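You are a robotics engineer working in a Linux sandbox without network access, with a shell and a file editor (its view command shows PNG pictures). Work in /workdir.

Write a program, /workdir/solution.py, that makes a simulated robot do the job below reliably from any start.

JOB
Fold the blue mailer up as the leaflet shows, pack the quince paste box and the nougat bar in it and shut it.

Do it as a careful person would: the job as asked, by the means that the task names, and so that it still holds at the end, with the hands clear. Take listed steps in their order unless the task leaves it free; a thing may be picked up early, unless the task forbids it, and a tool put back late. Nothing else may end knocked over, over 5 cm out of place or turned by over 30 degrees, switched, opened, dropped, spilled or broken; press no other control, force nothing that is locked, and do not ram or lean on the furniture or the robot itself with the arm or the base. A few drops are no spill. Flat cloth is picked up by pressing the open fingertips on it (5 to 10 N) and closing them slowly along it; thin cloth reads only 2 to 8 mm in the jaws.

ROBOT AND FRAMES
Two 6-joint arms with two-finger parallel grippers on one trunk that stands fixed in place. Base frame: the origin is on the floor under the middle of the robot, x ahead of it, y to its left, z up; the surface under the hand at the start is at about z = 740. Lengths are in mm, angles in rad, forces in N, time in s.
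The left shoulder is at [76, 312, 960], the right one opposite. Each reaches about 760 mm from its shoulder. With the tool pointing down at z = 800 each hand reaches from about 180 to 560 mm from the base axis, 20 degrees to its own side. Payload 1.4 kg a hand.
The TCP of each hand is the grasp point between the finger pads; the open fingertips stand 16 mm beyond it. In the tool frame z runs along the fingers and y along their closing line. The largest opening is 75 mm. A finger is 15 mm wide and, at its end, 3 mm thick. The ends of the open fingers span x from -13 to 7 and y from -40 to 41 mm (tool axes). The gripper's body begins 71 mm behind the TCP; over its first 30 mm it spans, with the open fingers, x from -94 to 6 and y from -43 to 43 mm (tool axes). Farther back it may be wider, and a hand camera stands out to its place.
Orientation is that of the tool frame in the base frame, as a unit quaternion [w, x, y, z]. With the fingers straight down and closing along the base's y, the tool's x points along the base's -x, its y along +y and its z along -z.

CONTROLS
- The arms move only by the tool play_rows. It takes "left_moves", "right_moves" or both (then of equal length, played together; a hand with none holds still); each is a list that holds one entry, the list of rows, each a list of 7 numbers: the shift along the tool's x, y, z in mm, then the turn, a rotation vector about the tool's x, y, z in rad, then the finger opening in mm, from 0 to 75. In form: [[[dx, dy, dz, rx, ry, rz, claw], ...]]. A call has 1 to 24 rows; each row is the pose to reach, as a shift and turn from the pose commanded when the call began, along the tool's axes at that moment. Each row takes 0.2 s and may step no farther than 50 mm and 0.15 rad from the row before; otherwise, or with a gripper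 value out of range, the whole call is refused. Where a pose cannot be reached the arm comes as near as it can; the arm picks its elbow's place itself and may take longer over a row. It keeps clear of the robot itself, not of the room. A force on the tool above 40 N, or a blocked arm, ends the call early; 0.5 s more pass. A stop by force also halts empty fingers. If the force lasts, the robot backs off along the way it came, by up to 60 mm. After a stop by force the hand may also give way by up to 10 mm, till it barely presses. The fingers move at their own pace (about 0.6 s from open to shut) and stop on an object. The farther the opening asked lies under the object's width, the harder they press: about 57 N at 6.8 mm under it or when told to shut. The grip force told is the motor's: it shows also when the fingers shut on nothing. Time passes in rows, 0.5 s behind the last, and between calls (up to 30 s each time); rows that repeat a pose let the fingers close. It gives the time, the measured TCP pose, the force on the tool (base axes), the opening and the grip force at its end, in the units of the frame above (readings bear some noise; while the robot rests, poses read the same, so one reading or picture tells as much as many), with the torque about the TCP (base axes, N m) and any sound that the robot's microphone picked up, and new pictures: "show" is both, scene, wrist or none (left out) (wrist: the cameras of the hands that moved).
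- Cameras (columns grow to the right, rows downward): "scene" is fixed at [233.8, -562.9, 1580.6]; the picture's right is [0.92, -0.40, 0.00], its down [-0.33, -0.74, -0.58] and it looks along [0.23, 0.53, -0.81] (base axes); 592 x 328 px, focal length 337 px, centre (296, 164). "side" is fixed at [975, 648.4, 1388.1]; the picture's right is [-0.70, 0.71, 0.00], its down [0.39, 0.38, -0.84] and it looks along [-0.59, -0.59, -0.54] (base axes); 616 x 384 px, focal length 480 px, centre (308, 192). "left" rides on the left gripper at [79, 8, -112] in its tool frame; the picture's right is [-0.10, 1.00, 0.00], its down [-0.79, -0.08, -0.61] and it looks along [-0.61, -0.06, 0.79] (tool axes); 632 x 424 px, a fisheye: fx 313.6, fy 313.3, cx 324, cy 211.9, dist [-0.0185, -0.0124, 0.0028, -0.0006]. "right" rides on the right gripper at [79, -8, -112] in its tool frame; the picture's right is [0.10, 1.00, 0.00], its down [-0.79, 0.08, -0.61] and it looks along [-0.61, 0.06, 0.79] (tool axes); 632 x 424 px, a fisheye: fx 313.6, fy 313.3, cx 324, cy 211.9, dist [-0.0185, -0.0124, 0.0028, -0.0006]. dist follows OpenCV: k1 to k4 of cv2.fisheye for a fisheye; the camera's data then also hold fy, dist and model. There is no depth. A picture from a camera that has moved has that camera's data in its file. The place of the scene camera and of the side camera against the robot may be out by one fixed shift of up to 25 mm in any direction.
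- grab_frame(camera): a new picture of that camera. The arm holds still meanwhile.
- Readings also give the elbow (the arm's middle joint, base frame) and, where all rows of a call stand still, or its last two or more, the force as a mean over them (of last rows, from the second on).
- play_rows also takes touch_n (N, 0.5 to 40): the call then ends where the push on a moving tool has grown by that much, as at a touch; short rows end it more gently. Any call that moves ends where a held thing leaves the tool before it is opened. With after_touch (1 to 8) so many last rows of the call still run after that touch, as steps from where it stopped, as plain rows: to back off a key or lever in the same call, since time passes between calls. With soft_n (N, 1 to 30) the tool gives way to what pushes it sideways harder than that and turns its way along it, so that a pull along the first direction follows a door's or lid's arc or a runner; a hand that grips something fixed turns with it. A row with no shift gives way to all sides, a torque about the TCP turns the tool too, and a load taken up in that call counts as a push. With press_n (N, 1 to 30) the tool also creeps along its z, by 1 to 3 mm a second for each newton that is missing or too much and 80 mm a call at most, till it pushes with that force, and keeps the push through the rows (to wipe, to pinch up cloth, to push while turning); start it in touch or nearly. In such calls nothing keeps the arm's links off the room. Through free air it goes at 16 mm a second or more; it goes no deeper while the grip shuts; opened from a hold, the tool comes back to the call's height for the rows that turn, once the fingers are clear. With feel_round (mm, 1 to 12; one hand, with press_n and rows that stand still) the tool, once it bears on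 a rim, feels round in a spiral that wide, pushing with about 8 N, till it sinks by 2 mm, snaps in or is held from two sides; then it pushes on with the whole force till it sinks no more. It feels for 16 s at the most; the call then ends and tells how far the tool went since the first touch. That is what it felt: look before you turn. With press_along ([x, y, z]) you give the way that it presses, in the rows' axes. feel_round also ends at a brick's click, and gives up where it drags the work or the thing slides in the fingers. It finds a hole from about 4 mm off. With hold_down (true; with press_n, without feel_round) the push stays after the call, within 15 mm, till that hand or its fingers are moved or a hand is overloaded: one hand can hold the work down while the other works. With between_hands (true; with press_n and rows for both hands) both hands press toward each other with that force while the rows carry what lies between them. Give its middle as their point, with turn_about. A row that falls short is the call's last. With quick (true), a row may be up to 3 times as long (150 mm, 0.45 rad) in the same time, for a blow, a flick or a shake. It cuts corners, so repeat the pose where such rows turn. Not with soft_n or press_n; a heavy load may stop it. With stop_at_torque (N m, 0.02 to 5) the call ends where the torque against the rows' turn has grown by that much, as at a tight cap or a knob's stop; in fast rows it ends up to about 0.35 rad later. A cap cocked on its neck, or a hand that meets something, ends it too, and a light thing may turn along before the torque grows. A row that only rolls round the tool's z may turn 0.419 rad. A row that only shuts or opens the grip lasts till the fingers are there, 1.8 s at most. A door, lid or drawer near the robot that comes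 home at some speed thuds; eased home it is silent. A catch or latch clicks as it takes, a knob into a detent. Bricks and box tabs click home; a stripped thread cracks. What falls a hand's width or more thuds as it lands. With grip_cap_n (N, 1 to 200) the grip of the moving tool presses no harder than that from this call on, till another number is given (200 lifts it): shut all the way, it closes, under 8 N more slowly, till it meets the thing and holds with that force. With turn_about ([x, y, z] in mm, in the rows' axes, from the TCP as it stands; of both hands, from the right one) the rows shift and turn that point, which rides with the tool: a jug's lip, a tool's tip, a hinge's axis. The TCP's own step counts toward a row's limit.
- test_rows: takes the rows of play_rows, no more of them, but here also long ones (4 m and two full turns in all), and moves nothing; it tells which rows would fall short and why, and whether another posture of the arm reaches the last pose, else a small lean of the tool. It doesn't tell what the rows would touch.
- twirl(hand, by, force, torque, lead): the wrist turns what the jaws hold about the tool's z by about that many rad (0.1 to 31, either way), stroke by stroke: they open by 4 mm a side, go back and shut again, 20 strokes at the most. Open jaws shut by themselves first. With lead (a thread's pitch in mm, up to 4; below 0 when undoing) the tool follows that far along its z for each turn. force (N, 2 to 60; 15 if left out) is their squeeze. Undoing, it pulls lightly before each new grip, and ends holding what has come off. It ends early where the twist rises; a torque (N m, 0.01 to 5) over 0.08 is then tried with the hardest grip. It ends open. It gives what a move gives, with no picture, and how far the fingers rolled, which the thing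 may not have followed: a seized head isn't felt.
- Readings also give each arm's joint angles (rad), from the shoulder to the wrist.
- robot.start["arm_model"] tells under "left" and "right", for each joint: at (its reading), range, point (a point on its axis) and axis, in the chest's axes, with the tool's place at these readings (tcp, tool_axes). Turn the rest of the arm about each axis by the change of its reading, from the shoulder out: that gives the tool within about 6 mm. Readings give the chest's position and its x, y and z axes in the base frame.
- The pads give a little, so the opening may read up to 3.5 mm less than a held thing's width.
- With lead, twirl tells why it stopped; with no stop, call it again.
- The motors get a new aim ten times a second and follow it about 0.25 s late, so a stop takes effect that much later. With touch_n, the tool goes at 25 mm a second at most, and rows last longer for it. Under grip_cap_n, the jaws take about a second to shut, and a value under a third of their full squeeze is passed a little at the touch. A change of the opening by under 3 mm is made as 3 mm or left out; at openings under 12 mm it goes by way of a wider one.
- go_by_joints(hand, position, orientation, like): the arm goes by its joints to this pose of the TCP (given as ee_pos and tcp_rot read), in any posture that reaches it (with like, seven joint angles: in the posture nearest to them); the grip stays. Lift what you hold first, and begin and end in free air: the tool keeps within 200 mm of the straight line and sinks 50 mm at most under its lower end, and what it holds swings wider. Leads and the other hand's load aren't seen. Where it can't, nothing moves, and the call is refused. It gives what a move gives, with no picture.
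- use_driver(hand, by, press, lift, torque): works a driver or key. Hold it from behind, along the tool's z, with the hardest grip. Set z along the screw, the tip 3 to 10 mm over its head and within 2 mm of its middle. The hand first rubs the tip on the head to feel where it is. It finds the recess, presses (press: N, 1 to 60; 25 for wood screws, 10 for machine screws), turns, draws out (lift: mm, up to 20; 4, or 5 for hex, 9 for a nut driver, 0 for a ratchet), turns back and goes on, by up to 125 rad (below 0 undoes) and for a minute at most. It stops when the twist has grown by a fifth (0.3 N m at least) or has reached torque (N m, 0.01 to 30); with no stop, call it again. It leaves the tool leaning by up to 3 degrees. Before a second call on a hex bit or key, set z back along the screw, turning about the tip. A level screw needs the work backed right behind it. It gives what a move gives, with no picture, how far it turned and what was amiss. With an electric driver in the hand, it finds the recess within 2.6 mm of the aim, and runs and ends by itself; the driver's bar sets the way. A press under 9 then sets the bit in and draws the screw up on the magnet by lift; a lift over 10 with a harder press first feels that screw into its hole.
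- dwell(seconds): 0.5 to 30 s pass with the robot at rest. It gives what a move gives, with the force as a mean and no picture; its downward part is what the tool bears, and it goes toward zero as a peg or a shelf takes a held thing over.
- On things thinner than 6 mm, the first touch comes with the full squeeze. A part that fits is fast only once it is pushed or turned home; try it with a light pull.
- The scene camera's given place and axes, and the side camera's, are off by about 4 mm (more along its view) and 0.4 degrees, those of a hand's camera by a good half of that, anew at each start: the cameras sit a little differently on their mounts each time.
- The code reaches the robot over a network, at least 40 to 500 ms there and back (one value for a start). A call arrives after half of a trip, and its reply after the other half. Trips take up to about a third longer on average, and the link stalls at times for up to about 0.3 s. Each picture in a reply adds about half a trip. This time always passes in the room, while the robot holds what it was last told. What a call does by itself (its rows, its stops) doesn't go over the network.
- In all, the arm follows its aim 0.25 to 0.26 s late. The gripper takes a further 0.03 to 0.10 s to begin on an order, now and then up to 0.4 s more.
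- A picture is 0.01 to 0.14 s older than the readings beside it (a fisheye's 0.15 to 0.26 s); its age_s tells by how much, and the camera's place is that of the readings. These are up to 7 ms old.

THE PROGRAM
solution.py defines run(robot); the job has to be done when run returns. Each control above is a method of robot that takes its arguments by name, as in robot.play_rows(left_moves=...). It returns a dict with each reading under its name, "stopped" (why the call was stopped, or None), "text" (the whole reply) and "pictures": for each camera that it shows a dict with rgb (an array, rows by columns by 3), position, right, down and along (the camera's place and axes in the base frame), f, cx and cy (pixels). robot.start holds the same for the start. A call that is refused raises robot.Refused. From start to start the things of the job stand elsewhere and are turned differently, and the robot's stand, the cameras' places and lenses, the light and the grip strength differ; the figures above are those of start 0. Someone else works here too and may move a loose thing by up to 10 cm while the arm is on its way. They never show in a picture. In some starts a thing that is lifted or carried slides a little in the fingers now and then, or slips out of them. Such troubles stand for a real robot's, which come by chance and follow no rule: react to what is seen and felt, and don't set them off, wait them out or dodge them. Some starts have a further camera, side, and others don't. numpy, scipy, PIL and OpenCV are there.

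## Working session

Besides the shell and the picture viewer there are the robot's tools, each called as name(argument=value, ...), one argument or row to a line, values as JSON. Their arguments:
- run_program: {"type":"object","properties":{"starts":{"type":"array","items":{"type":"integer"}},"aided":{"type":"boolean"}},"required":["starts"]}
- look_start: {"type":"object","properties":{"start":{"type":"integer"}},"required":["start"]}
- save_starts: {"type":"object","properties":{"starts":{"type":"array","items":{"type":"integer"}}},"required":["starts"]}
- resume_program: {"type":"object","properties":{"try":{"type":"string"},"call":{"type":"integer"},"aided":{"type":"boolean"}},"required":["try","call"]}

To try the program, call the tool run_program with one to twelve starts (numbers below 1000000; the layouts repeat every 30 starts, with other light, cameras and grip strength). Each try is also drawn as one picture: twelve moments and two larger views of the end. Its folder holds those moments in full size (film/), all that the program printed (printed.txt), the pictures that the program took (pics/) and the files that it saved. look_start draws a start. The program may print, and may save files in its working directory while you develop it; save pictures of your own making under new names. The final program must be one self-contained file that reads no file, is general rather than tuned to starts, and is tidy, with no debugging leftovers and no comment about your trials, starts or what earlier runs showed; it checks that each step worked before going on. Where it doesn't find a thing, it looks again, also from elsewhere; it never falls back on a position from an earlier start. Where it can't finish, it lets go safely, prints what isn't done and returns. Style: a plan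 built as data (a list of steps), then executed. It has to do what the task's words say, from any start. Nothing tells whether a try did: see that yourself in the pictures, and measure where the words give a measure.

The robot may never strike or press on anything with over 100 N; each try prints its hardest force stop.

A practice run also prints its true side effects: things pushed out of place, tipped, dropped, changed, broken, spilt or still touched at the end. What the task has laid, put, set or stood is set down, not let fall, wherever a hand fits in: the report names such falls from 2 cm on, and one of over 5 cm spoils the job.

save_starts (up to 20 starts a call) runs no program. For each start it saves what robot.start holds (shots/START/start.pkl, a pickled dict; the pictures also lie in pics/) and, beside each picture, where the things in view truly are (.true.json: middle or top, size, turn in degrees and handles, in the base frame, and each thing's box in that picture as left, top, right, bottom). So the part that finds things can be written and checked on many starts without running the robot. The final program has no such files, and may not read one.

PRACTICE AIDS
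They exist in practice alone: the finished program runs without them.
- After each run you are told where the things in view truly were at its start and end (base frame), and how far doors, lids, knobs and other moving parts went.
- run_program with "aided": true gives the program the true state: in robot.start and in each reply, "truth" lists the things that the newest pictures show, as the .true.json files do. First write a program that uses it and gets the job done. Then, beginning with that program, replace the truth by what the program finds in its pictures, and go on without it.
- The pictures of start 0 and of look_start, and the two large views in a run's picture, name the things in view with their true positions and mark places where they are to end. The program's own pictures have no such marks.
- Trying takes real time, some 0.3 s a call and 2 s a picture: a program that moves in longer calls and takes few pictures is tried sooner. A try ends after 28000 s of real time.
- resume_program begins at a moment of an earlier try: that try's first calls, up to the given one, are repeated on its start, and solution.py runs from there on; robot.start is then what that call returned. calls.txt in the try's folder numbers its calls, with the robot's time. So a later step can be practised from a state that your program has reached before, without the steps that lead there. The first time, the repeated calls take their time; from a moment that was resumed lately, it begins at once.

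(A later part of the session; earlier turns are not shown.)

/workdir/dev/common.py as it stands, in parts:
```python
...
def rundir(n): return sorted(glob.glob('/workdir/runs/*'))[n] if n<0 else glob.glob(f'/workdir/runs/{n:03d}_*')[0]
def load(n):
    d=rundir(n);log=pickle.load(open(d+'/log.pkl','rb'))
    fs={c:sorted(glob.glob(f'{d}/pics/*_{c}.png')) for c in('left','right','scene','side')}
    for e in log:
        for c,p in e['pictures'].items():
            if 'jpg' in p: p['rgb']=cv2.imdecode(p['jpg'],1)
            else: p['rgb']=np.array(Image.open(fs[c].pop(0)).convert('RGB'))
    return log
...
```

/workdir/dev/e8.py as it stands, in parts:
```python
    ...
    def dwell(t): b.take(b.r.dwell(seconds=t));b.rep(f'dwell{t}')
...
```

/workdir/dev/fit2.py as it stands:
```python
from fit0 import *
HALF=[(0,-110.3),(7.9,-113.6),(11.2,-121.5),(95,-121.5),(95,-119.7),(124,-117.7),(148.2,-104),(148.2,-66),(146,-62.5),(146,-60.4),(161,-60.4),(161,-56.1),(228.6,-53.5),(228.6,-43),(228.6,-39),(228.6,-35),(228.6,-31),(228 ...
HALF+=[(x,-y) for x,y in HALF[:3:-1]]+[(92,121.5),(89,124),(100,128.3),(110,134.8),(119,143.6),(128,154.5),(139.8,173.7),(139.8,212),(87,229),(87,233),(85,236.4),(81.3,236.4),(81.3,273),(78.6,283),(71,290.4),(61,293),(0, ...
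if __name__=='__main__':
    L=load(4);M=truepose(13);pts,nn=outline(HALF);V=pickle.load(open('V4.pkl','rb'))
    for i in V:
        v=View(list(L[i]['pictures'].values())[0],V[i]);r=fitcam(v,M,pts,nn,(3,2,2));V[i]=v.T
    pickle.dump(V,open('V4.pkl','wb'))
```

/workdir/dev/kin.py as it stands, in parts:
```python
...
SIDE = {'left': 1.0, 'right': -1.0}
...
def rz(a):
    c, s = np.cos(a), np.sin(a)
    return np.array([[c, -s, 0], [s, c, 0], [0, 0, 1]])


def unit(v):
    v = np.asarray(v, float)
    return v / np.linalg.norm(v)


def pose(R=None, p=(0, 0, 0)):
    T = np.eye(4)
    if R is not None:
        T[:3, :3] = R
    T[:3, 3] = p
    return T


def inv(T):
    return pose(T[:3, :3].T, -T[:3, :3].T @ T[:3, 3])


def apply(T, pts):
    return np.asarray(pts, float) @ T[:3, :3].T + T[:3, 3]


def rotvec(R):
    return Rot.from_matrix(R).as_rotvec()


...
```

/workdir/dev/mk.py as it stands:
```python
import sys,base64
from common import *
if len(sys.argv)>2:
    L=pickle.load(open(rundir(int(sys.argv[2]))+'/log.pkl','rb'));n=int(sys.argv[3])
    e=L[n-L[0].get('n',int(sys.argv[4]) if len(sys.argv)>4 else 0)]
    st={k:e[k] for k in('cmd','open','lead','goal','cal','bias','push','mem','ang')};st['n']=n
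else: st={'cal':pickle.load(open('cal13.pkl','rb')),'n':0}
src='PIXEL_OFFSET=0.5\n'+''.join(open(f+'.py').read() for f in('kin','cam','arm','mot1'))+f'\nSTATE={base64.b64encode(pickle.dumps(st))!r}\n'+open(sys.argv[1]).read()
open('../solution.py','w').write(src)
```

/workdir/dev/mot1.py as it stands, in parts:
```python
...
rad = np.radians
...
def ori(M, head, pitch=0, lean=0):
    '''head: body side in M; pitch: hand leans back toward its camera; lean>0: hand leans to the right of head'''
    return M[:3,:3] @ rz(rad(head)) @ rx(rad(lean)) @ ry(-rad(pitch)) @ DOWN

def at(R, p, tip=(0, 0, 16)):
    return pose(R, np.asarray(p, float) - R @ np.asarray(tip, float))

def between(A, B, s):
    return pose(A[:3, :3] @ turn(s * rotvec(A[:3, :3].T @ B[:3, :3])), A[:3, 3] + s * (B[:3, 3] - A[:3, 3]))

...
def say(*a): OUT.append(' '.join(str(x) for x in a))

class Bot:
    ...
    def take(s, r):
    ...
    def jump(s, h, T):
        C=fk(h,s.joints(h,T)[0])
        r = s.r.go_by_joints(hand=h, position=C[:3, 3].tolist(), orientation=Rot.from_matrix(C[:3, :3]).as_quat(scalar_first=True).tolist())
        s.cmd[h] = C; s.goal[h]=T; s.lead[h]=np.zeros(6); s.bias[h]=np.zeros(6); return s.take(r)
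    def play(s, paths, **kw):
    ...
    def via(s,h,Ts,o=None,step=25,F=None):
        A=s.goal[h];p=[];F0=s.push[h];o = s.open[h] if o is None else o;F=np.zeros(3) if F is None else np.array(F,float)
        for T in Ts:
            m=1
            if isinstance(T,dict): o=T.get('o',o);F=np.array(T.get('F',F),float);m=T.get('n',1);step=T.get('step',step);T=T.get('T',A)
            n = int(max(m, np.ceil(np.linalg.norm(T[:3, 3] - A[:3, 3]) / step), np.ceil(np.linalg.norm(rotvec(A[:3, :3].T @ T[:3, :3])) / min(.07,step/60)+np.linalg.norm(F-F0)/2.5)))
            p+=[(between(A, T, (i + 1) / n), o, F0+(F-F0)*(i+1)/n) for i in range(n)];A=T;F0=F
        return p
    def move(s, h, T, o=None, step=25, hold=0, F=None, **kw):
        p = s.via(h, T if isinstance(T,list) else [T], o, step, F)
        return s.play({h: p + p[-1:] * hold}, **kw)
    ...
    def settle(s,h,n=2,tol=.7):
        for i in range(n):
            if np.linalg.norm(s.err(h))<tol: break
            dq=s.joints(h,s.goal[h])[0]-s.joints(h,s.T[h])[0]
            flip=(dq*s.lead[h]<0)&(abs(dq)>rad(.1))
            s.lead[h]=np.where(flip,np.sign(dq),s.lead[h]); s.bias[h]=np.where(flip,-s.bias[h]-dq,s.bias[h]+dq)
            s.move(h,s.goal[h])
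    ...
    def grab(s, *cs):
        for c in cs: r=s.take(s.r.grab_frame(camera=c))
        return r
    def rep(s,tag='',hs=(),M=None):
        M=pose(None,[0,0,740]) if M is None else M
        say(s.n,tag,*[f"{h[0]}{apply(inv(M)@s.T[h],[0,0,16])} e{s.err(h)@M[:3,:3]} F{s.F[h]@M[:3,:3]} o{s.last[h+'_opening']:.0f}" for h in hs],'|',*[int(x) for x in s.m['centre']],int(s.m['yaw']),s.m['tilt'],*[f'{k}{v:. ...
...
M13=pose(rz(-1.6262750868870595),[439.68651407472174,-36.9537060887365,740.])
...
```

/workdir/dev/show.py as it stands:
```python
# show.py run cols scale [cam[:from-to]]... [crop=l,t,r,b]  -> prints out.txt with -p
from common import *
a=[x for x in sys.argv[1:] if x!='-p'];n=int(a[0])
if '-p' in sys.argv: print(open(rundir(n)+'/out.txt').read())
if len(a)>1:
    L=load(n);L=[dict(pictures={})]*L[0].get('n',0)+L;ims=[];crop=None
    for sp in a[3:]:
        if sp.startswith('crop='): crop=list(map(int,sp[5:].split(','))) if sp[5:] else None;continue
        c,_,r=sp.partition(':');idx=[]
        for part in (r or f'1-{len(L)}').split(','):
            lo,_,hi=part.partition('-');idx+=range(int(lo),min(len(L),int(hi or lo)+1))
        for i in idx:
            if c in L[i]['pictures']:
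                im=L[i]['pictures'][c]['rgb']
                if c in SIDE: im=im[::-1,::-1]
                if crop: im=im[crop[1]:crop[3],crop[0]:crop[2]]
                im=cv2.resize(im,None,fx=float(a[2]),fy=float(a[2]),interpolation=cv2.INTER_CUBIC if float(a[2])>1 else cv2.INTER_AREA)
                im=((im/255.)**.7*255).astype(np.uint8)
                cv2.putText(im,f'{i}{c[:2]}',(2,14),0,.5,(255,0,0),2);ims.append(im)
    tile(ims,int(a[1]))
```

```bash
cd /workdir
cd dev; grep -n "HALF" -A6 fit2.py | head -30
cat > e9.py <<'E'
def exp(b):
    M=M13;h='right'
    P=lambda *p:apply(M,p);V=lambda *p:M[:3,:3]@p
    R0=ori(pose(),100)
    b.jump(h,at(R0,P(0,20,100)))
    b.move(h,[at(R0,P(0,20,15)),dict(T=at(R0,P(0,20,3)),step=3),dict(F=(0,0,-8),n=4)],hold=1,show='both');b.rep('press',[h])
    G=inv(b.T[h])@M
    def drag(x,y,a):
        N=pose(rz(rad(a)),[x,y,740]);T=N@inv(M)@at(R0,P(0,20,3))
        d=T[:3,3]-b.goal[h][:3,3];d=d/max(np.linalg.norm(d),10)
        b.move(h,[dict(F=d*2+(0,0,-8)),dict(T=T,step=8)],hold=1,show='both');E=b.T[h]@G
        b.rep(f'drag {x} {y} {a} est {E[:3,3]} {np.degrees(np.arctan2(E[1,0],E[0,0])):.1f}',[h])
    drag(420,-20,-93);drag(420,-20,-140);drag(400,30,-140);drag(420,0,-90)
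    b.move(h,dict(T=b.T[h],F=(0,0,0),n=4))
    b.move(h,pose(None,[0,0,40])@b.T[h],show='scene');b.rep('up')
    def pry(head,p,out,width,pitch=0,cap=6,N=12,top=45):
        nonlocal M
        b.grab('scene');M=b.M()
        s=np.sign(np.cross([np.cos(rad(head)),np.sin(rad(head)),0],out)[2])*-1   # +1: edge on the right of head
        R=ori(M,head,pitch,s*2.3);o=min(75,width+14);mid=np.array(p,float)+np.array(out)*(width/2-1)
        b.move(h,[dict(T=at(R,P(*mid)+[0,0,90]),o=o),at(R,P(*mid)+[0,0,15]),dict(T=at(R,P(*mid)+[0,0,7]),step=3)],hold=2,grip_cap_n=200);b.settle(h)
        b.move(h,[dict(T=at(R,P(*mid)+[0,0,1.5]),step=2),dict(F=(0,0,-N),n=4)],hold=1,show='wrist');b.rep('down',[h],M)
        b.move(h,dict(F=(0,0,-N),o=0),F=(0,0,-N),hold=8,grip_cap_n=cap,show='wrist');b.rep('shut',[h],M)
        w=b.last[h+'_opening'];C=(1,s*w/2,16);c=apply(b.T[h],C)
        for a in(10,25,top):
            b.move(h,at(ori(M,head,pitch,-s*a),c,C),F=(0,0,-N),step=4,show='wrist');b.rep(f'a{a}',[h],M)
        b.move(h,[dict(T=b.goal[h],F=(0,0,0),o=75,n=4),pose(None,[0,0,90])@b.goal[h]],grip_cap_n=200,show='scene');b.rep('done',[h],M)
    pry(180,(40,-59,0),(0,-1,0),62.5)
    pry(90,(161.3,0,0),(1,0,0),67.3)
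E
python3 mk.py e9.py
```

```text
2:HALF=[(0,-110.3),(7.9,-113.6),(11.2,-121.5),(95,-121.5),(95,-119.7),(124,-117.7),(148.2,-104),(148.2,-66),(146,-62.5),(146,-60.4),(161,-60.4),(161,-56.1),(228.6,-53.5),(228.6,-43),(228.6,-39),(228.6,-35),(228.6,-31),(228.6,-27),(228.6,-23),(228.6,-19)]
3:HALF+=[(x,-y) for x,y in HALF[:3:-1]]+[(92,121.5),(89,124),(100,128.3),(110,134.8),(119,143.6),(128,154.5),(139.8,173.7),(139.8,212),(87,229),(87,233),(85,236.4),(81.3,236.4),(81.3,273),(78.6,283),(71,290.4),(61,293),(0,293)]
4-if __name__=='__main__':
5:    L=load(4);M=truepose(13);pts,nn=outline(HALF);V=pickle.load(open('V4.pkl','rb'))
6-    for i in V:
7-        v=View(list(L[i]['pictures'].values())[0],V[i]);r=fitcam(v,M,pts,nn,(3,2,2));V[i]=v.T
8-    pickle.dump(V,open('V4.pkl','wb'))
```

run_program(
  starts=[13],
  aided=true,
)

```text
start 13: the program ran to its end; ended at 13 s after 5 calls; force stops 0; side effects: pk box is still touched; picture: runs/015_start13/film.png
truly, at the start (base frame, mm): blue mailer middle [440.0, -37.0, 741.0], turned -93.0 degrees; quince paste box middle [431.0, 290.0, 749.0], turned 40.0 degrees; blue mailer inside top [444.0, -37.0, 743.0], turned -93.0 degrees; nougat bar middle [467.0, -312.0, 748.0], turned 39.0 degrees; blue mailer left front ear middle [357.0, 89.0, 741.0], turned to -0.0 degrees (shut 90.0, open 0.0); blue mailer left wall top middle [449.0, 128.0, 741.0], turned to 0.0 degrees (shut 90.0, open 0.0); blue mailer left outer wall middle [447.0, 93.0, 741.0], turned to -0.0 degrees (shut 90.0, open 0.0); blue mailer left inner wall middle [451.0, 162.0, 741.0], turned to 0.0 degrees (shut 90.0, open 0.0); blue mailer front wall middle [350.0, -32.0, 741.0], turned to 0.0 degrees (shut 90.0, open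 0.0); blue mailer left back ear middle [535.0, 79.0, 741.0], turned to 0.0 degrees (shut 90.0, open 0.0); blue mailer right front ear middle [344.0, -153.0, 741.0], turned to -0.0 degrees (shut 90.0, open 0.0); blue mailer back wall middle [530.0, -42.0, 741.0], turned to -0.0 degrees (shut 90.0, open 0.0); blue mailer right outer wall middle [433.0, -167.0, 741.0], turned to -0.0 degrees (shut 90.0, open 0.0); blue mailer left lid wing middle [626.0, 63.0, 741.0], turned to 0.0 degrees (shut 90.0, open 0.0); blue mailer right inner wall middle [429.0, -236.0, 741.0], turned to 0.0 degrees (shut 90.0, open 0.0); blue mailer right wall top middle [431.0, -201.0, 741.0], turned to 0.0 degrees (shut 90.0, open 0.0)
truly, at the end (base frame, mm): blue mailer middle [419.0, 6.0, 741.0], turned -95.0 degrees; quince paste box middle [431.0, 293.0, 749.0], turned 39.0 degrees; blue mailer inside top [423.0, 6.0, 743.0], turned -95.0 degrees; nougat bar middle [467.0, -312.0, 748.0], turned 39.0 degrees; blue mailer front wall middle [329.0, 14.0, 742.0], turned to 0.0 degrees (shut 90.0, open 0.0); blue mailer back wall middle [509.0, -2.0, 742.0], turned to 0.0 degrees (shut 90.0, open 0.0); blue mailer right outer wall middle [407.0, -123.0, 742.0], turned to 0.0 degrees (shut 90.0, open 0.0); blue mailer left outer wall middle [431.0, 136.0, 742.0], turned to 0.0 degrees (shut 90.0, open 0.0); blue mailer right front ear middle [319.0, -107.0, 742.0], turned to 0.0 degrees (shut 90.0, open 0.0); blue mailer left front ear middle [341.0, 135.0, 742.0], turned to 0.0 degrees (shut 90.0, open 0.0); blue mailer right back ear middle [497.0, -122.0, 742.0], turned to 0.0 degrees (shut 90.0, open 0.0); blue mailer left back ear middle [519.0, 119.0, 742.0], turned to 0.0 degrees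 (shut 90.0, open 0.0); blue mailer right wall top middle [404.0, -158.0, 742.0], turned to 0.0 degrees (shut 90.0, open 0.0); blue mailer left wall top middle [434.0, 170.0, 742.0], turned to 0.0 degrees (shut 90.0, open 0.0); blue mailer lid middle [598.0, -10.0, 742.0], turned to -0.0 degrees (shut 90.0, open 0.0); blue mailer right inner wall middle [401.0, -192.0, 742.0], turned to 0.0 degrees (shut 90.0, open 0.0)
truly, parts that move: blue mailer left front ear turns from 90 (shut) to 0 (open) degrees: -0 at the start, -0 to -0 on the way, 0 at the end; blue mailer left wall top turns from 90 (shut) to 0 (open) degrees: 0 at the start, 0 to 0 on the way, 0 at the end; blue mailer left outer wall turns from 90 (shut) to 0 (open) degrees: -0 at the start, -0 to -0 on the way, 0 at the end; blue mailer left inner wall turns from 90 (shut) to 0 (open) degrees: 0 at the start, 0 to 0 on the way, -0 at the end; blue mailer front wall turns from 90 (shut) to 0 (open) degrees: 0 at the start, 0 to 0 on the way, 0 at the end; blue mailer left back ear turns from 90 (shut) to 0 (open) degrees: 0 at the start, 0 to 0 on the way, 0 at the end; blue mailer right front ear turns from 90 (shut) to 0 (open) degrees: -0 at the start, -0 to -0 on the way, 0 at the end; blue mailer back wall turns from 90 (shut) to 0 (open) degrees: -0 at the start, -0 to -0 on the way, 0 at the end
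```

```bash
cd /workdir/dev && python3 show.py -1 5 0.6 right -p
```

```text
2 press r[456.2 -36.2   2.9] e[-3.5  1.9 -0.1] F[-1.7 -0.3 11.5] o75 | 440 -37 741 -93 0
3 drag 420 -20 -93 est [426.9 -26.4 740.4] -92.0 r[443.4 -25.3   3.4] e[ 3.4 -4.3  0.4] F[ 5.6 -0.7  8.2] o75 | 430 -29 741 -93 0
4 drag 420 -20 -140 est [417.8 -36.6 740.3] -138.5 r[430.  -47.7   3.4] e[ -2.9 -12.4   0.4] F[-0.1 -1.7  8.6] o75 | 428 -29 741 -94 0
RuntimeError: 5 right row 9 (row 9: the arm would meet the other arm; short by 3.0 mm and 0.0 rad) [312, 330, 328, 282, 269, 229]
```

```bash
cd /workdir/dev && python3 - <<'E'
from common import *
L=pickle.load(open(rundir(15)+'/log.pkl','rb'))
for e in L:
    T=e['T']['right'];print(e['n'],apply(T,[[-4,-39,15.5],[7,-39,15.5],[-4,39,15.5],[7,39,15.5]])[:,2]-740,e['right_ft_torque'],e['left_ee_pos'])
E
python3 show.py -1 4 0.7 right scene
```

```text
0 [197.76 197.05 195.06 194.35] [-0.01, 0.01, -0.01] [307.6, 123.6, 951.2]
1 [103.27 103.1  102.46 102.29] [0.04, -0.06, 0.0] [307.4, 123.7, 951.2]
2 [3.37 3.33 3.47 3.43] [0.03, -0.16, -0.06] [307.4, 123.6, 951.2]
3 [3.98 4.03 3.81 3.86] [-0.09, 0.26, 0.12] [307.4, 123.6, 951.2]
4 [3.9  4.4  3.49 4.  ] [0.11, 0.04, 0.15] [307.4, 123.5, 951.2]
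5 [3.5  3.59 3.5  3.59] [0.01, -0.04, 0.03] [307.4, 123.6, 951.2]
```

View /workdir/dev/m.png

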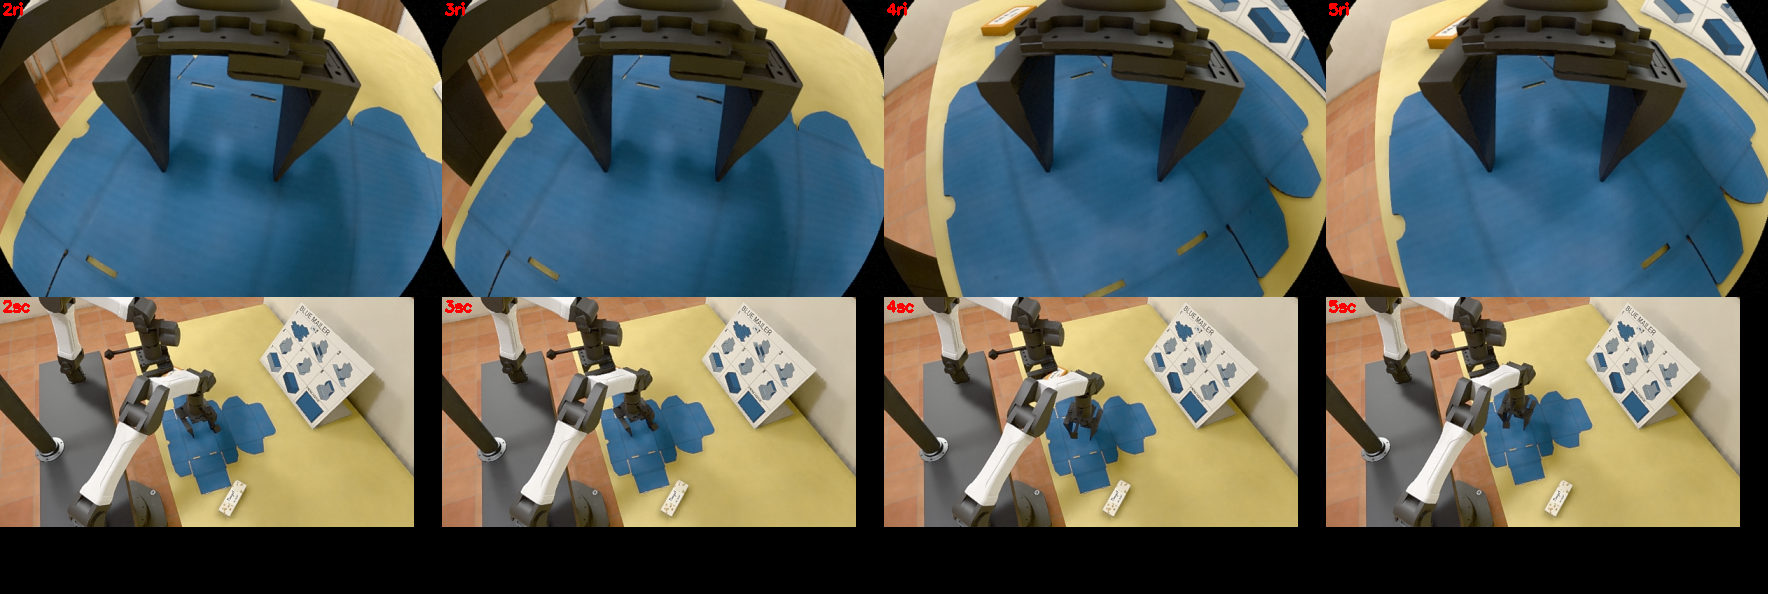

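```bash
cd /workdir/dev && cat > e9.py <<'E'
def exp(b):
    M=M13;h='right';I=pose()
    P=lambda *p:apply(M,p);V=lambda *p:M[:3,:3]@p
    TIP=(7,0,15.5)
    RH={'right':ori(I,75,35),'left':ori(I,-75,35)};S={'right':1,'left':-1}
    for k in SIDE: b.jump(k,at(RH[k],P(S[k]*160,0,100),TIP))
    b.play({k:b.via(k,[dict(T=at(RH[k],P(S[k]*110,0,15),TIP),o=0,n=6),dict(T=at(RH[k],P(S[k]*110,0,3),TIP),step=3),dict(F=(0,0,-3),n=4)]) for k in SIDE},show='scene');b.rep('press',SIDE)
    tips=lambda:np.array([apply(b.T[k],TIP) for k in SIDE])
    G=apply(inv(M),tips());cur=[M]
    def drag(x,y,a):
        N=pose(rz(rad(a)),[x,y,740]);paths={}
        n=int(max(abs(rotvec(cur[0][:3,:3].T@N[:3,:3])[2])*110,np.linalg.norm(N[:3,3]-cur[0][:3,3]))/8)+1
        for k in SIDE:
            pts=np.array([apply(between(cur[0],N,u),[S[k]*110,0,3]) for u in np.linspace(0,1,n+1)])
            paths[k]=b.via(k,[dict(T=at(RH[k],p,TIP),F=unit(p-q)*1.2+(0,0,-3)) for p,q in zip(pts[1:],pts)],F=(0,0,-3))
        b.play(paths,show='scene');cur[0]=N
        t=tips();d=t[0]-t[1];g=G[0]-G[1];yaw=np.arctan2(d[1],d[0])-np.arctan2(g[1],g[0]);c=t.mean(0)-rz(yaw)@G.mean(0)
        b.rep(f'drag {x} {y} {a} est {c} {np.degrees(yaw)%360-360:.1f}',SIDE)
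    drag(400,-20,-93);drag(400,-20,-50);drag(420,-10,-90)
    b.play({k:b.via(k,[dict(T=b.T[k],n=3),pose(None,[0,0,30])@b.T[k],pose(None,[0,150*SIDE[k],100])@b.T[k]]) for k in SIDE},show='scene');b.rep('up')
    def pry(head,p,out,width,pitch=0,cap=6,N=12,top=45):
        nonlocal M
        b.grab('scene');M=b.M()
        s=np.sign(np.cross([np.cos(rad(head)),np.sin(rad(head)),0],out)[2])*-1   # +1: edge on the right of head
        R=ori(M,head,pitch,s*1.8);o=min(75,width+14);mid=np.array(p,float)+np.array(out)*(width/2-1)
        b.move(h,[dict(T=at(R,P(*mid)+[0,0,90]),o=o),at(R,P(*mid)+[0,0,15]),dict(T=at(R,P(*mid)+[0,0,7]),step=3)],hold=2,grip_cap_n=200);b.settle(h)
        b.move(h,[dict(T=at(R,P(*mid)+[0,0,1.5]),step=2),dict(F=(0,0,-N),n=4)],hold=1,show='wrist');b.rep(f'down {apply(b.T[h],[[7,-39,15.5],[7,39,15.5]])[:,2]-740}',[h],M)
        b.move(h,dict(F=(0,0,-N),o=0),F=(0,0,-N),hold=8,grip_cap_n=cap,show='wrist');b.rep('shut',[h],M)
        w=b.last[h+'_opening'];C=(1,s*w/2,16);c=apply(b.T[h],C)
        for a in(10,25,top):
            b.move(h,at(ori(M,head,pitch,-s*a),c,C),F=(0,0,-N),step=4,show='wrist');b.rep(f'a{a}',[h],M)
        b.move(h,[dict(T=b.goal[h],F=(0,0,0),o=75,n=4),pose(None,[0,0,90])@b.goal[h]],grip_cap_n=200,show='scene');b.rep('done',[h],M)
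    pry(180,(40,-59,0),(0,-1,0),62.5)
    pry(90,(161.3,0,0),(1,0,0),67.3)
E
python3 mk.py e9.py
```

```text
(no output)
```

run_program(
  starts=[13],
  aided=true,
)

```text
start 13: the program ran to its end; ended at 38 s after 16 calls; force stops 0; side effects: pk box is still touched; picture: runs/016_start13/film.png
truly, at the start (base frame, mm): blue mailer middle [440.0, -37.0, 741.0], turned -93.0 degrees; quince paste box middle [431.0, 290.0, 749.0], turned 40.0 degrees; blue mailer inside top [444.0, -37.0, 743.0], turned -93.0 degrees; nougat bar middle [467.0, -312.0, 748.0], turned 39.0 degrees; blue mailer left front ear middle [357.0, 89.0, 741.0], turned to -0.0 degrees (shut 90.0, open 0.0); blue mailer left wall top middle [449.0, 128.0, 741.0], turned to 0.0 degrees (shut 90.0, open 0.0); blue mailer left outer wall middle [447.0, 93.0, 741.0], turned to -0.0 degrees (shut 90.0, open 0.0); blue mailer left inner wall middle [451.0, 162.0, 741.0], turned to 0.0 degrees (shut 90.0, open 0.0); blue mailer front wall middle [350.0, -32.0, 741.0], turned to 0.0 degrees (shut 90.0, open 0.0); blue mailer left back ear middle [535.0, 79.0, 741.0], turned to 0.0 degrees (shut 90.0, open 0.0); blue mailer right front ear middle [344.0, -153.0, 741.0], turned to -0.0 degrees (shut 90.0, open 0.0); blue mailer back wall middle [530.0, -42.0, 741.0], turned to -0.0 degrees (shut 90.0, open 0.0); blue mailer right outer wall middle [433.0, -167.0, 741.0], turned to -0.0 degrees (shut 90.0, open 0.0); blue mailer left lid wing middle [626.0, 63.0, 741.0], turned to 0.0 degrees (shut 90.0, open 0.0); blue mailer right inner wall middle [429.0, -236.0, 741.0], turned to 0.0 degrees (shut 90.0, open 0.0); blue mailer right wall top middle [431.0,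 -201.0, 741.0], turned to 0.0 degrees (shut 90.0, open 0.0)
truly, at the end (base frame, mm): blue mailer middle [436.0, -14.0, 742.0], turned -93.0 degrees; quince paste box middle [431.0, 290.0, 749.0], turned 40.0 degrees; blue mailer inside top [440.0, -14.0, 743.0], turned -93.0 degrees; nougat bar middle [467.0, -312.0, 748.0], turned 39.0 degrees; blue mailer front wall middle [346.0, -10.0, 744.0], turned to 3.8 degrees (shut 90.0, open 0.0); blue mailer right front ear middle [341.0, -131.0, 744.0], turned to 0.0 degrees (shut 90.0, open 0.0); blue mailer right outer wall middle [429.0, -144.0, 742.0], turned to 0.0 degrees (shut 90.0, open 0.0); blue mailer right wall top middle [427.0, -179.0, 742.0], turned to 0.0 degrees (shut 90.0, open 0.0); blue mailer left inner wall middle [446.0, 185.0, 742.0], turned to 0.0 degrees (shut 90.0, open 0.0); blue mailer back wall middle [527.0, -19.0, 742.0], turned to -0.0 degrees (shut 90.0, open 0.0); blue mailer left wall top middle [445.0, 150.0, 742.0], turned to 0.0 degrees (shut 90.0, open 0.0); blue mailer left front ear middle [353.0, 111.0, 744.0], turned to 0.0 degrees (shut 90.0, open 0.0); blue mailer right back ear middle [519.0, -140.0, 742.0], turned to 0.0 degrees (shut 90.0, open 0.0); blue mailer right inner wall middle [426.0, -213.0, 742.0], turned to 0.0 degrees (shut 90.0, open 0.0); blue mailer left outer wall middle [443.0, 116.0, 742.0], turned to 0.0 degrees (shut 90.0, open 0.0); blue mailer left back ear middle [531.0, 102.0, 742.0], turned to 0.0 degrees (shut 90.0, open 0.0)
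truly, parts that move: blue mailer left front ear turns from 90 (shut) to 0 (open) degrees: -0 at the start, -0 to -0 on the way, 0 at the end; blue mailer left wall top turns from 90 (shut) to 0 (open) degrees: 0 at the start, 0 to 0 on the way, 0 at the end; blue mailer left outer wall turns from 90 (shut) to 0 (open) degrees: -0 at the start, -0 to -0 on the way, 0 at the end; blue mailer left inner wall turns from 90 (shut) to 0 (open) degrees: 0 at the start, 0 to 0 on the way, 0 at the end; blue mailer front wall turns from 90 (shut) to 0 (open) degrees: 0 at the start, 0 to 12.2 on the way, 3.8 at the end; blue mailer left back ear turns from 90 (shut) to 0 (open) degrees: 0 at the start, 0 to 0 on the way, 0 at the end; blue mailer right front ear turns from 90 (shut) to 0 (open) degrees: -0 at the start, -0 to -0 on the way, 0 at the end; blue mailer back wall turns from 90 (shut) to 0 (open) degrees: -0 at the start, -0 to -0 on the way, -0 at the end
```

```bash
cd /workdir/dev && python3 show.py -1 5 0.6 right -p
```

```text
3 press l[444.7  67.3   6. ] e[-2.6  0.2 -0.6] F[0.  0.6 6.8] o0 r[ 432.6 -142.5    7.2] e[-2.6 -1.6  0.6] F[-0.2 -1.5  7.3] o0 | 440 -37 741 -93 0
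4 drag 400 -20 -93 est [403.9 -20.6 740.4] -92.9 l[408.4  84.4   6.4] e[ 1.1  0.4 -0.2] F[ 1.9 -1.   3.1] o0 r[ 397.3 -127.     7.5] e[ 1.5 -3.   0.9] F[ 1.8 -1.3  3.2] o0 | 412 -23 741 -93 0
5 drag 400 -20 -50 est [401.9 -16.9 740.3] -50.3 l[330.   61.6   6.4] e[-0.8  3.1 -0.2] F[2.  1.1 2.3] o0 r[ 473.9 -100.     7.5] e[ 1.6 -1.5  0.9] F[-2.8 -2.5  4.6] o0 | 423 -10 741 -67 0
6 drag 420 -10 -90 est [421.3 -11.1 740.3] -87.9 l[416.2  91.9   6.4] e[-5.3 -2.3 -0.2] F[-2.9  0.4  5.3] o0 r[ 424.3 -115.9    7.4] e[ 2.8 -1.7  0.8] F[ 2.8 -1.3  2.5] o0 | 441 -15 741 -93 0
7 up | 441 -15 742 -93 0
12 down [3.1 0. ] r[ 38.6 -88.4   1.1] e[-1.4  0.9 -0.4] F[-0.8 -1.4 16. ] o75 | 441 -15 741 -93 0
13 shut r[ 38.7 -88.1   1.1] e[-1.3  1.2 -0.4] F[-0.9 -2.1 16.2] o70 | 439 -15 741 -93 0
14 a10 r[ 37.9 -86.7   7.7] e[-0.6  0.8 -0.8] F[ 1.4 -5.1 14.3] o70 | 439 -15 741 -93 0 F12
15 a25 r[ 36.2 -75.   12.9] e[-2.4  9.8 -4.3] F[ 0.8 -2.  13. ] o48 | 439 -15 742 -93 0 F3.8
LIMIT right [ 32.8  91.2  13.8 118.1  65.9 -59.5]
RuntimeError: 16 right row 3 (row 3: joint 4 at its end (1 is at the shoulder); short by 3.0 mm and 0.052 rad) [312, 350, 348, 282, 269, 229]
```

```bash
cd /workdir/dev && cat > e9.py <<'E'
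def exp(b):
    M=M13;h='right';I=pose()
    P=lambda *p:apply(M,p);V=lambda *p:M[:3,:3]@p
    TIP=(7,0,15.5)
    RH={'right':ori(I,75,35),'left':ori(I,-75,35)};S={'right':1,'left':-1}
    tips=lambda:np.array([apply(b.T[k],TIP) for k in SIDE])
    cur=[M]
    def drag(x,y,a,f,mu):
        b.grab('scene');G=apply(inv(b.M()),tips())
        N=pose(rz(rad(a)),[x,y,740]);paths={}
        n=int(max(abs(rotvec(cur[0][:3,:3].T@N[:3,:3])[2])*110,np.linalg.norm(N[:3,3]-cur[0][:3,3]))/6)+1
        for k in SIDE:
            pts=np.array([apply(between(cur[0],N,u),[S[k]*110,0,3]) for u in np.linspace(0,1,n+1)])
            paths[k]=b.via(k,[dict(F=(0,0,-f))]+[dict(T=at(RH[k],p,TIP),F=unit(p-q)*mu*f+(0,0,-f)) for p,q in zip(pts[1:],pts)])
        b.play(paths,show='scene');cur[0]=N
        say('slip',(apply(inv(b.M()),tips())-G).ravel())
        b.rep(f'drag {x} {y} {a} f{f}',SIDE)
    drag(400,-37,-93,8,.45);drag(400,-37,-53,8,.45);drag(400,-37,-93,14,.45);drag(420,-10,-90,14,.45)
    b.play({k:b.via(k,[dict(T=b.T[k],n=3),pose(None,[0,0,30])@b.T[k],pose(None,[0,150*SIDE[k],100])@b.T[k]]) for k in SIDE},show='scene');b.rep('up')
    def pry(head,p,out,width,pitch=35,cap=10,N=18,top=45):
        nonlocal M
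        b.grab('scene');M=b.M()
        s=np.sign(np.cross([np.cos(rad(head)),np.sin(rad(head)),0],out)[2])*-1   # +1: edge on the right of head
        R=ori(M,head,pitch,s*1.8);o=min(75,width+14);mid=np.array(p,float)+np.array(out)*(width/2-1)
        b.move(h,[dict(T=at(R,P(*mid)+[0,0,90],TIP),o=o),at(R,P(*mid)+[0,0,15],TIP),dict(T=at(R,P(*mid)+[0,0,7],TIP),step=3)],hold=2,grip_cap_n=200);b.settle(h)
        b.move(h,[dict(T=at(R,P(*mid)+[0,0,1.5],TIP),step=2),dict(F=(0,0,-N),n=4)],hold=1,show='wrist');b.rep(f'down {apply(b.T[h],[[7,-39,15.5],[7,39,15.5]])[:,2]-740}',[h],M)
        b.move(h,dict(F=(0,0,-N),o=0),F=(0,0,-N),hold=8,grip_cap_n=cap,show='wrist');b.rep('shut',[h],M)
        w=b.last[h+'_opening'];C=(7,s*w/2,15.5);c=apply(b.T[h],C)
        for a in(7,14,21,30,top):
            b.move(h,at(ori(M,head,pitch,-s*a),c,C),F=(0,0,-N),step=4,show='wrist');b.rep(f'a{a} {b.last[h+"_finger_force"]}',[h],M)
        b.move(h,[dict(T=b.goal[h],F=(0,0,0),o=75,n=4),pose(None,[0,0,90])@b.goal[h]],grip_cap_n=200,show='scene');b.rep('done',[h],M)
    pry(180,(40,-59,0),(0,-1,0),62.5)
    pry(90,(161.3,0,0),(1,0,0),67.3)
E
python3 mk.py e9.py 16 3
```

```text
(no output)
```

resume_program(
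  try="016_start13",
  call=3,
  aided=true,
)

```text
start 13: the program ran to its end; ended at 51 s after 21 calls; force stops 0; side effects: pk box is still touched; picture: runs/017_start13/film.png
truly, at the start (base frame, mm): blue mailer middle [440.0, -37.0, 741.0], turned -93.0 degrees; quince paste box middle [431.0, 290.0, 749.0], turned 40.0 degrees; blue mailer inside top [444.0, -37.0, 743.0], turned -93.0 degrees; nougat bar middle [467.0, -312.0, 748.0], turned 39.0 degrees; blue mailer left front ear middle [357.0, 89.0, 741.0], turned to -0.0 degrees (shut 90.0, open 0.0); blue mailer left wall top middle [449.0, 128.0, 741.0], turned to 0.0 degrees (shut 90.0, open 0.0); blue mailer left outer wall middle [447.0, 93.0, 741.0], turned to -0.0 degrees (shut 90.0, open 0.0); blue mailer left inner wall middle [451.0, 162.0, 741.0], turned to 0.0 degrees (shut 90.0, open 0.0); blue mailer front wall middle [350.0, -32.0, 741.0], turned to 0.0 degrees (shut 90.0, open 0.0); blue mailer left back ear middle [535.0, 79.0, 741.0], turned to 0.0 degrees (shut 90.0, open 0.0); blue mailer right front ear middle [344.0, -153.0, 741.0], turned to -0.0 degrees (shut 90.0, open 0.0); blue mailer back wall middle [530.0, -42.0, 741.0], turned to -0.0 degrees (shut 90.0, open 0.0); blue mailer right outer wall middle [433.0, -167.0, 741.0], turned to -0.0 degrees (shut 90.0, open 0.0); blue mailer left lid wing middle [626.0, 63.0, 741.0], turned to 0.0 degrees (shut 90.0, open 0.0); blue mailer right inner wall middle [429.0, -236.0, 741.0], turned to 0.0 degrees (shut 90.0, open 0.0); blue mailer right wall top middle [431.0, -201.0, 741.0], turned to 0.0 degrees (shut 90.0, open 0.0)
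truly, at the end (base frame, mm): blue mailer middle [432.0, -14.0, 741.0], turned -88.0 degrees; quince paste box middle [431.0, 290.0, 749.0], turned 40.0 degrees; blue mailer inside top [436.0, -14.0, 743.0], turned -88.0 degrees; nougat bar middle [467.0, -312.0, 748.0], turned 39.0 degrees; blue mailer front wall middle [342.0, -18.0, 742.0], turned to 0.2 degrees (shut 90.0, open 0.0); blue mailer right front ear middle [348.0, -139.0, 742.0], turned to 0.0 degrees (shut 90.0, open 0.0); blue mailer right outer wall middle [437.0, -144.0, 742.0], turned to 0.0 degrees (shut 90.0, open 0.0); blue mailer left inner wall middle [423.0, 185.0, 742.0], turned to 0.0 degrees (shut 90.0, open 0.0); blue mailer right wall top middle [439.0, -179.0, 742.0], turned to 0.1 degrees (shut 90.0, open 0.0); blue mailer left wall top middle [425.0, 150.0, 742.0], turned to 0.1 degrees (shut 90.0, open 0.0); blue mailer back wall middle [522.0, -11.0, 741.0], turned to -0.0 degrees (shut 90.0, open 0.0); blue mailer right inner wall middle [440.0, -213.0, 742.0], turned to 0.0 degrees (shut 90.0, open 0.0); blue mailer left front ear middle [338.0, 103.0, 742.0], turned to 0.0 degrees (shut 90.0, open 0.0); blue mailer right back ear middle [526.0, -132.0, 742.0], turned to 0.1 degrees (shut 90.0, open 0.0); blue mailer left outer wall middle [426.0, 116.0, 742.0], turned to 0.1 degrees (shut 90.0, open 0.0); blue mailer left back ear middle [516.0, 110.0, 742.0], turned to 0.0 degrees (shut 90.0, open 0.0)
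truly, parts that move: blue mailer left front ear turns from 90 (shut) to 0 (open) degrees: -0 at the start, -0 to -0 on the way, 0 at the end; blue mailer left wall top turns from 90 (shut) to 0 (open) degrees: 0 at the start, 0 to 0.1 on the way, 0.1 at the end; blue mailer left outer wall turns from 90 (shut) to 0 (open) degrees: -0 at the start, -0 to 0.1 on the way, 0.1 at the end; blue mailer left inner wall turns from 90 (shut) to 0 (open) degrees: 0 at the start, 0 to 0 on the way, 0 at the end; blue mailer front wall turns from 90 (shut) to 0 (open) degrees: 0 at the start, 0 to 9.3 on the way, 0.2 at the end; blue mailer left back ear turns from 90 (shut) to 0 (open) degrees: 0 at the start, 0 to 0 on the way, 0 at the end; blue mailer right front ear turns from 90 (shut) to 0 (open) degrees: -0 at the start, -0 to -0 on the way, 0 at the end; blue mailer back wall turns from 90 (shut) to 0 (open) degrees: -0 at the start, -0 to -0 on the way, -0 at the end
```

```bash
cd /workdir/dev && python3 show.py -1 5 0.6 right -p
```

```text
slip [-1.4 -7.  -0.5  3.1 -5.6 -0.6]
5 drag 400 -37 -93 f8 l[403.7  69.9   5.3] e[-3.6  2.9 -1.3] F[4.3 1.  7.9] o0 r[ 394.9 -144.5    6.6] e[-0.9 -3.4 -0.1] F[ 4.  -0.2  8.5] o0 | 407 -36 741 -93 0
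slip [ -1.7 -14.7   0.8   1.2  16.1   0.5]
7 drag 400 -37 -53 f8 l[332.3  49.5   6.1] e[-3.   4.4 -0.5] F[3.6 2.4 5.8] o0 r[ 475.4 -120.6    7.1] e[ 7.6 -1.6  0.5] F[-4.1 -2.1  9.6] o0 | 409 -30 742 -60 0
slip [ -2.8  11.5  -1.5   1.1 -24.1  -2.6]
9 drag 400 -37 -93 f14 l[397.2  68.8   4.6] e[-10.1   1.8  -2. ] F[-7.6  1.9 17.9] o0 r[ 398.5 -152.5    4.3] e[  2.7 -11.5  -2.3] F[ 6.7 -1.6 13.1] o0 | 411 -41 741 -89 0
slip [-4.   1.5 -0.3 -4.7  9.   2.1]
11 drag 420 -10 -90 f14 l[419.8  99.4   4.2] e[-1.7  5.2 -2.4] F[-4.  -2.8 17.1] o0 r[ 433.9 -120.8    6.5] e[12.4 -6.6 -0.1] F[-4.3 -6.4 15.2] o0 | 435 -14 741 -87 0
12 up | 436 -14 742 -87 0
17 down [ 1.7 -1.2] r[ 36.6 -88.7   3.7] e[ 2.6  0.7 -1.4] F[ 3.1 -0.  24.2] o75 | 436 -14 742 -87 0
18 shut r[ 36.7 -88.7   3.6] e[ 2.8  0.6 -1.5] F[ 2.4 -2.2 24.1] o69 | 434 -14 741 -88 0
19 a7 7.2 r[ 36.4 -87.    8.9] e[-0.5  1.  -0.4] F[ 2.1 -5.7 22.4] o69 | 434 -14 741 -88 0 F9
20 a14 0.1 r[ 36.4 -84.   13.1] e[-0.5  2.7 -0.2] F[ 1.2 -3.2 19.9] o66 | 434 -14 741 -88 0
21 a21 0.1 r[ 37.2 -59.8   7.3] e[ 0.3 25.3 -9.9] F[-1.1  0.5 14.9] o10 | 432 -14 741 -88 0
22 a30 40.7 r[ 36.6 -55.7   5.6] e[ -0.4  26.5 -16.3] F[-0.  -0.2 14.5] o0 | 431 -14 741 -88 0
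LIMIT right [ 22.5  75.   46.1  94.1  42.6 -65.3]
23 a45 39.9 r[ 36.1 -54.2   5.6] e[ -0.9  21.7 -22.8] F[ 0.5 -0.4 14.7] o0 | 431 -14 741 -88 0
LIMIT right [ 22.4  67.8  39.9 107.7  42.6 -65.4]
RuntimeError: 24 right row 6 (row 6: joint 4 at its end (1 is at the shoulder); short by 11.0 mm and 0.035 rad) [312, 349, 348, 282, 269, 229]
```

```bash
cd /workdir/dev && cat > e10.py <<'E'
def exp(b):
    b.grab('scene');M=b.M();h='right';I=pose()
    P=lambda *p:apply(M,p);V=lambda *p:M[:3,:3]@p
    TIP=(7,0,15.5)
    RL=ori(M,0,40)
    b.move('left',[at(RL,P(-60,-20,40),TIP),at(RL,P(-60,-20,15),TIP),dict(T=at(RL,P(-60,-20,3),TIP),step=3),dict(F=(0,0,-20),n=4)]);b.rep('hold',['left'],M)
    for pitch,lean,C in[(0,0,(1,0,15.5)),(35,0,TIP),(0,35,(1,-3,15.5))]:
        R=ori(M,90 if pitch==0 else 180,pitch,lean)
        b.move(h,[at(R,P(130,0,40),C),at(R,P(130,0,15),C),dict(T=at(R,P(130,0,3),C),step=3),dict(F=(0,0,-6),n=4)],hold=1)
        T=b.T[h]
        for f in(0,2,3,4,5,6,7):
            b.move(h,dict(T=T,F=V(-f,0,-6),n=3),hold=2);p=apply(inv(M)@b.T[h],C);b.take(b.r.dwell(seconds=2));q=apply(inv(M)@b.T[h],C)
            say(pitch,lean,f,p,q-p,b.F[h]@M[:3,:3])
        b.move(h,[dict(T=b.T[h],n=3),pose(None,[0,0,40])@b.T[h]],show='scene');b.rep()
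    M=b.M();C=(1,-37.5,15.5)
    tip=lambda:apply(inv(M)@b.T['right'],C)
    def down(lean,f):
        RR=ori(M,180,0,-lean)
        b.move('right',[dict(T=at(RR,P(75,-130,45),C),o=75),dict(T=at(RR,P(75,-127,15),C)),dict(T=at(RR,P(75,-126,5),C),step=4),dict(T=at(RR,P(75,-126,0),C),step=1.5)],75,hold=2);say(tip())
        b.move('right',dict(T=b.T['right'],n=3,F=V(0,f,-.7)),hold=1,show='both');b.rep(f'down {tip()} {b.F["right"]@M[:3,:3]}')
    def arc(a,lean,r,f,t=0,step=4,**k):
        RR=ori(M,180,0,-lean);c,s=np.cos(rad(a)),np.sin(rad(a))
        b.move('right',at(RR,P(75,-59-r*c,1+r*s),C),step=step,F=V(0,f*c+t*s,-f*s+t*c),show='wrist');b.rep(f'a{a} {tip()} {b.F["right"]@M[:3,:3]}')
    C=(1,37.5,15.5)
    down(8,3)
    for a in(0,5,10,15,20,30,40,50): arc(a,8,62.5,6,min(a/4,2.5))
E
python3 mk.py e10.py 17 12
```

```text
(no output)
```

resume_program(
  try="017_start13",
  call=12,
  aided=true,
)

```text
start 13: the program ran to its end; ended at 166 s after 64 calls; force stops 0; side effects: pk box is still touched; picture: runs/018_start13/film.png
truly, at the start (base frame, mm): blue mailer middle [440.0, -37.0, 741.0], turned -93.0 degrees; quince paste box middle [431.0, 290.0, 749.0], turned 40.0 degrees; blue mailer inside top [444.0, -37.0, 743.0], turned -93.0 degrees; nougat bar middle [467.0, -312.0, 748.0], turned 39.0 degrees; blue mailer left front ear middle [357.0, 89.0, 741.0], turned to -0.0 degrees (shut 90.0, open 0.0); blue mailer left wall top middle [449.0, 128.0, 741.0], turned to 0.0 degrees (shut 90.0, open 0.0); blue mailer left outer wall middle [447.0, 93.0, 741.0], turned to -0.0 degrees (shut 90.0, open 0.0); blue mailer left inner wall middle [451.0, 162.0, 741.0], turned to 0.0 degrees (shut 90.0, open 0.0); blue mailer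 front wall middle [350.0, -32.0, 741.0], turned to 0.0 degrees (shut 90.0, open 0.0); blue mailer left back ear middle [535.0, 79.0, 741.0], turned to 0.0 degrees (shut 90.0, open 0.0); blue mailer right front ear middle [344.0, -153.0, 741.0], turned to -0.0 degrees (shut 90.0, open 0.0); blue mailer back wall middle [530.0, -42.0, 741.0], turned to -0.0 degrees (shut 90.0, open 0.0); blue mailer right outer wall middle [433.0, -167.0, 741.0], turned to -0.0 degrees (shut 90.0, open 0.0); blue mailer left lid wing middle [626.0, 63.0, 741.0], turned to 0.0 degrees (shut 90.0, open 0.0); blue mailer right inner wall middle [429.0, -236.0, 741.0], turned to 0.0 degrees (shut 90.0, open 0.0); blue mailer right wall top middle [431.0, -201.0, 741.0], turned to 0.0 degrees (shut 90.0, open 0.0)
truly, at the end (base frame, mm): blue mailer middle [441.0, -12.0, 741.0], turned -84.0 degrees; quince paste box middle [431.0, 290.0, 749.0], turned 40.0 degrees; blue mailer inside top [445.0, -12.0, 743.0], turned -84.0 degrees; nougat bar middle [467.0, -312.0, 748.0], turned 39.0 degrees; blue mailer left outer wall middle [428.0, 117.0, 742.0], turned to 0.0 degrees (shut 90.0, open 0.0); blue mailer left front ear middle [341.0, 100.0, 742.0], turned to 0.0 degrees (shut 90.0, open 0.0); blue mailer front wall middle [351.0, -21.0, 741.0], turned to 0.0 degrees (shut 90.0, open 0.0); blue mailer left wall top middle [425.0, 152.0, 742.0], turned to 0.1 degrees (shut 90.0, open 0.0); blue mailer right front ear middle [364.0, -141.0, 742.0], turned to 0.0 degrees (shut 90.0, open 0.0); blue mailer right outer wall middle [454.0, -142.0, 742.0], turned to 0.0 degrees (shut 90.0, open 0.0); blue mailer left back ear middle [518.0, 117.0, 742.0], turned to 0.0 degrees (shut 90.0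, open 0.0); blue mailer right wall top middle [457.0, -176.0, 742.0], turned to 0.1 degrees (shut 90.0, open 0.0); blue mailer back wall middle [531.0, -3.0, 742.0], turned to 0.0 degrees (shut 90.0, open 0.0); blue mailer left inner wall middle [422.0, 186.0, 742.0], turned to 0.0 degrees (shut 90.0, open 0.0); blue mailer right back ear middle [542.0, -124.0, 742.0], turned to 0.1 degrees (shut 90.0, open 0.0); blue mailer right inner wall middle [460.0, -210.0, 742.0], turned to 0.0 degrees (shut 90.0, open 0.0)
truly, parts that move: blue mailer left front ear turns from 90 (shut) to 0 (open) degrees: -0 at the start, -0 to -0 on the way, 0 at the end; blue mailer left wall top turns from 90 (shut) to 0 (open) degrees: 0 at the start, 0 to 0.1 on the way, 0.1 at the end; blue mailer left outer wall turns from 90 (shut) to 0 (open) degrees: -0 at the start, -0 to -0 on the way, 0 at the end; blue mailer left inner wall turns from 90 (shut) to 0 (open) degrees: 0 at the start, 0 to 0 on the way, 0 at the end; blue mailer front wall turns from 90 (shut) to 0 (open) degrees: 0 at the start, 0 to 0.1 on the way, 0 at the end; blue mailer left back ear turns from 90 (shut) to 0 (open) degrees: 0 at the start, 0 to 0 on the way, 0 at the end; blue mailer right front ear turns from 90 (shut) to 0 (open) degrees: -0 at the start, -0 to -0 on the way, 0 at the end; blue mailer back wall turns from 90 (shut) to 0 (open) degrees: -0 at the start, -0 to -0 on the way, 0 at the end
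```

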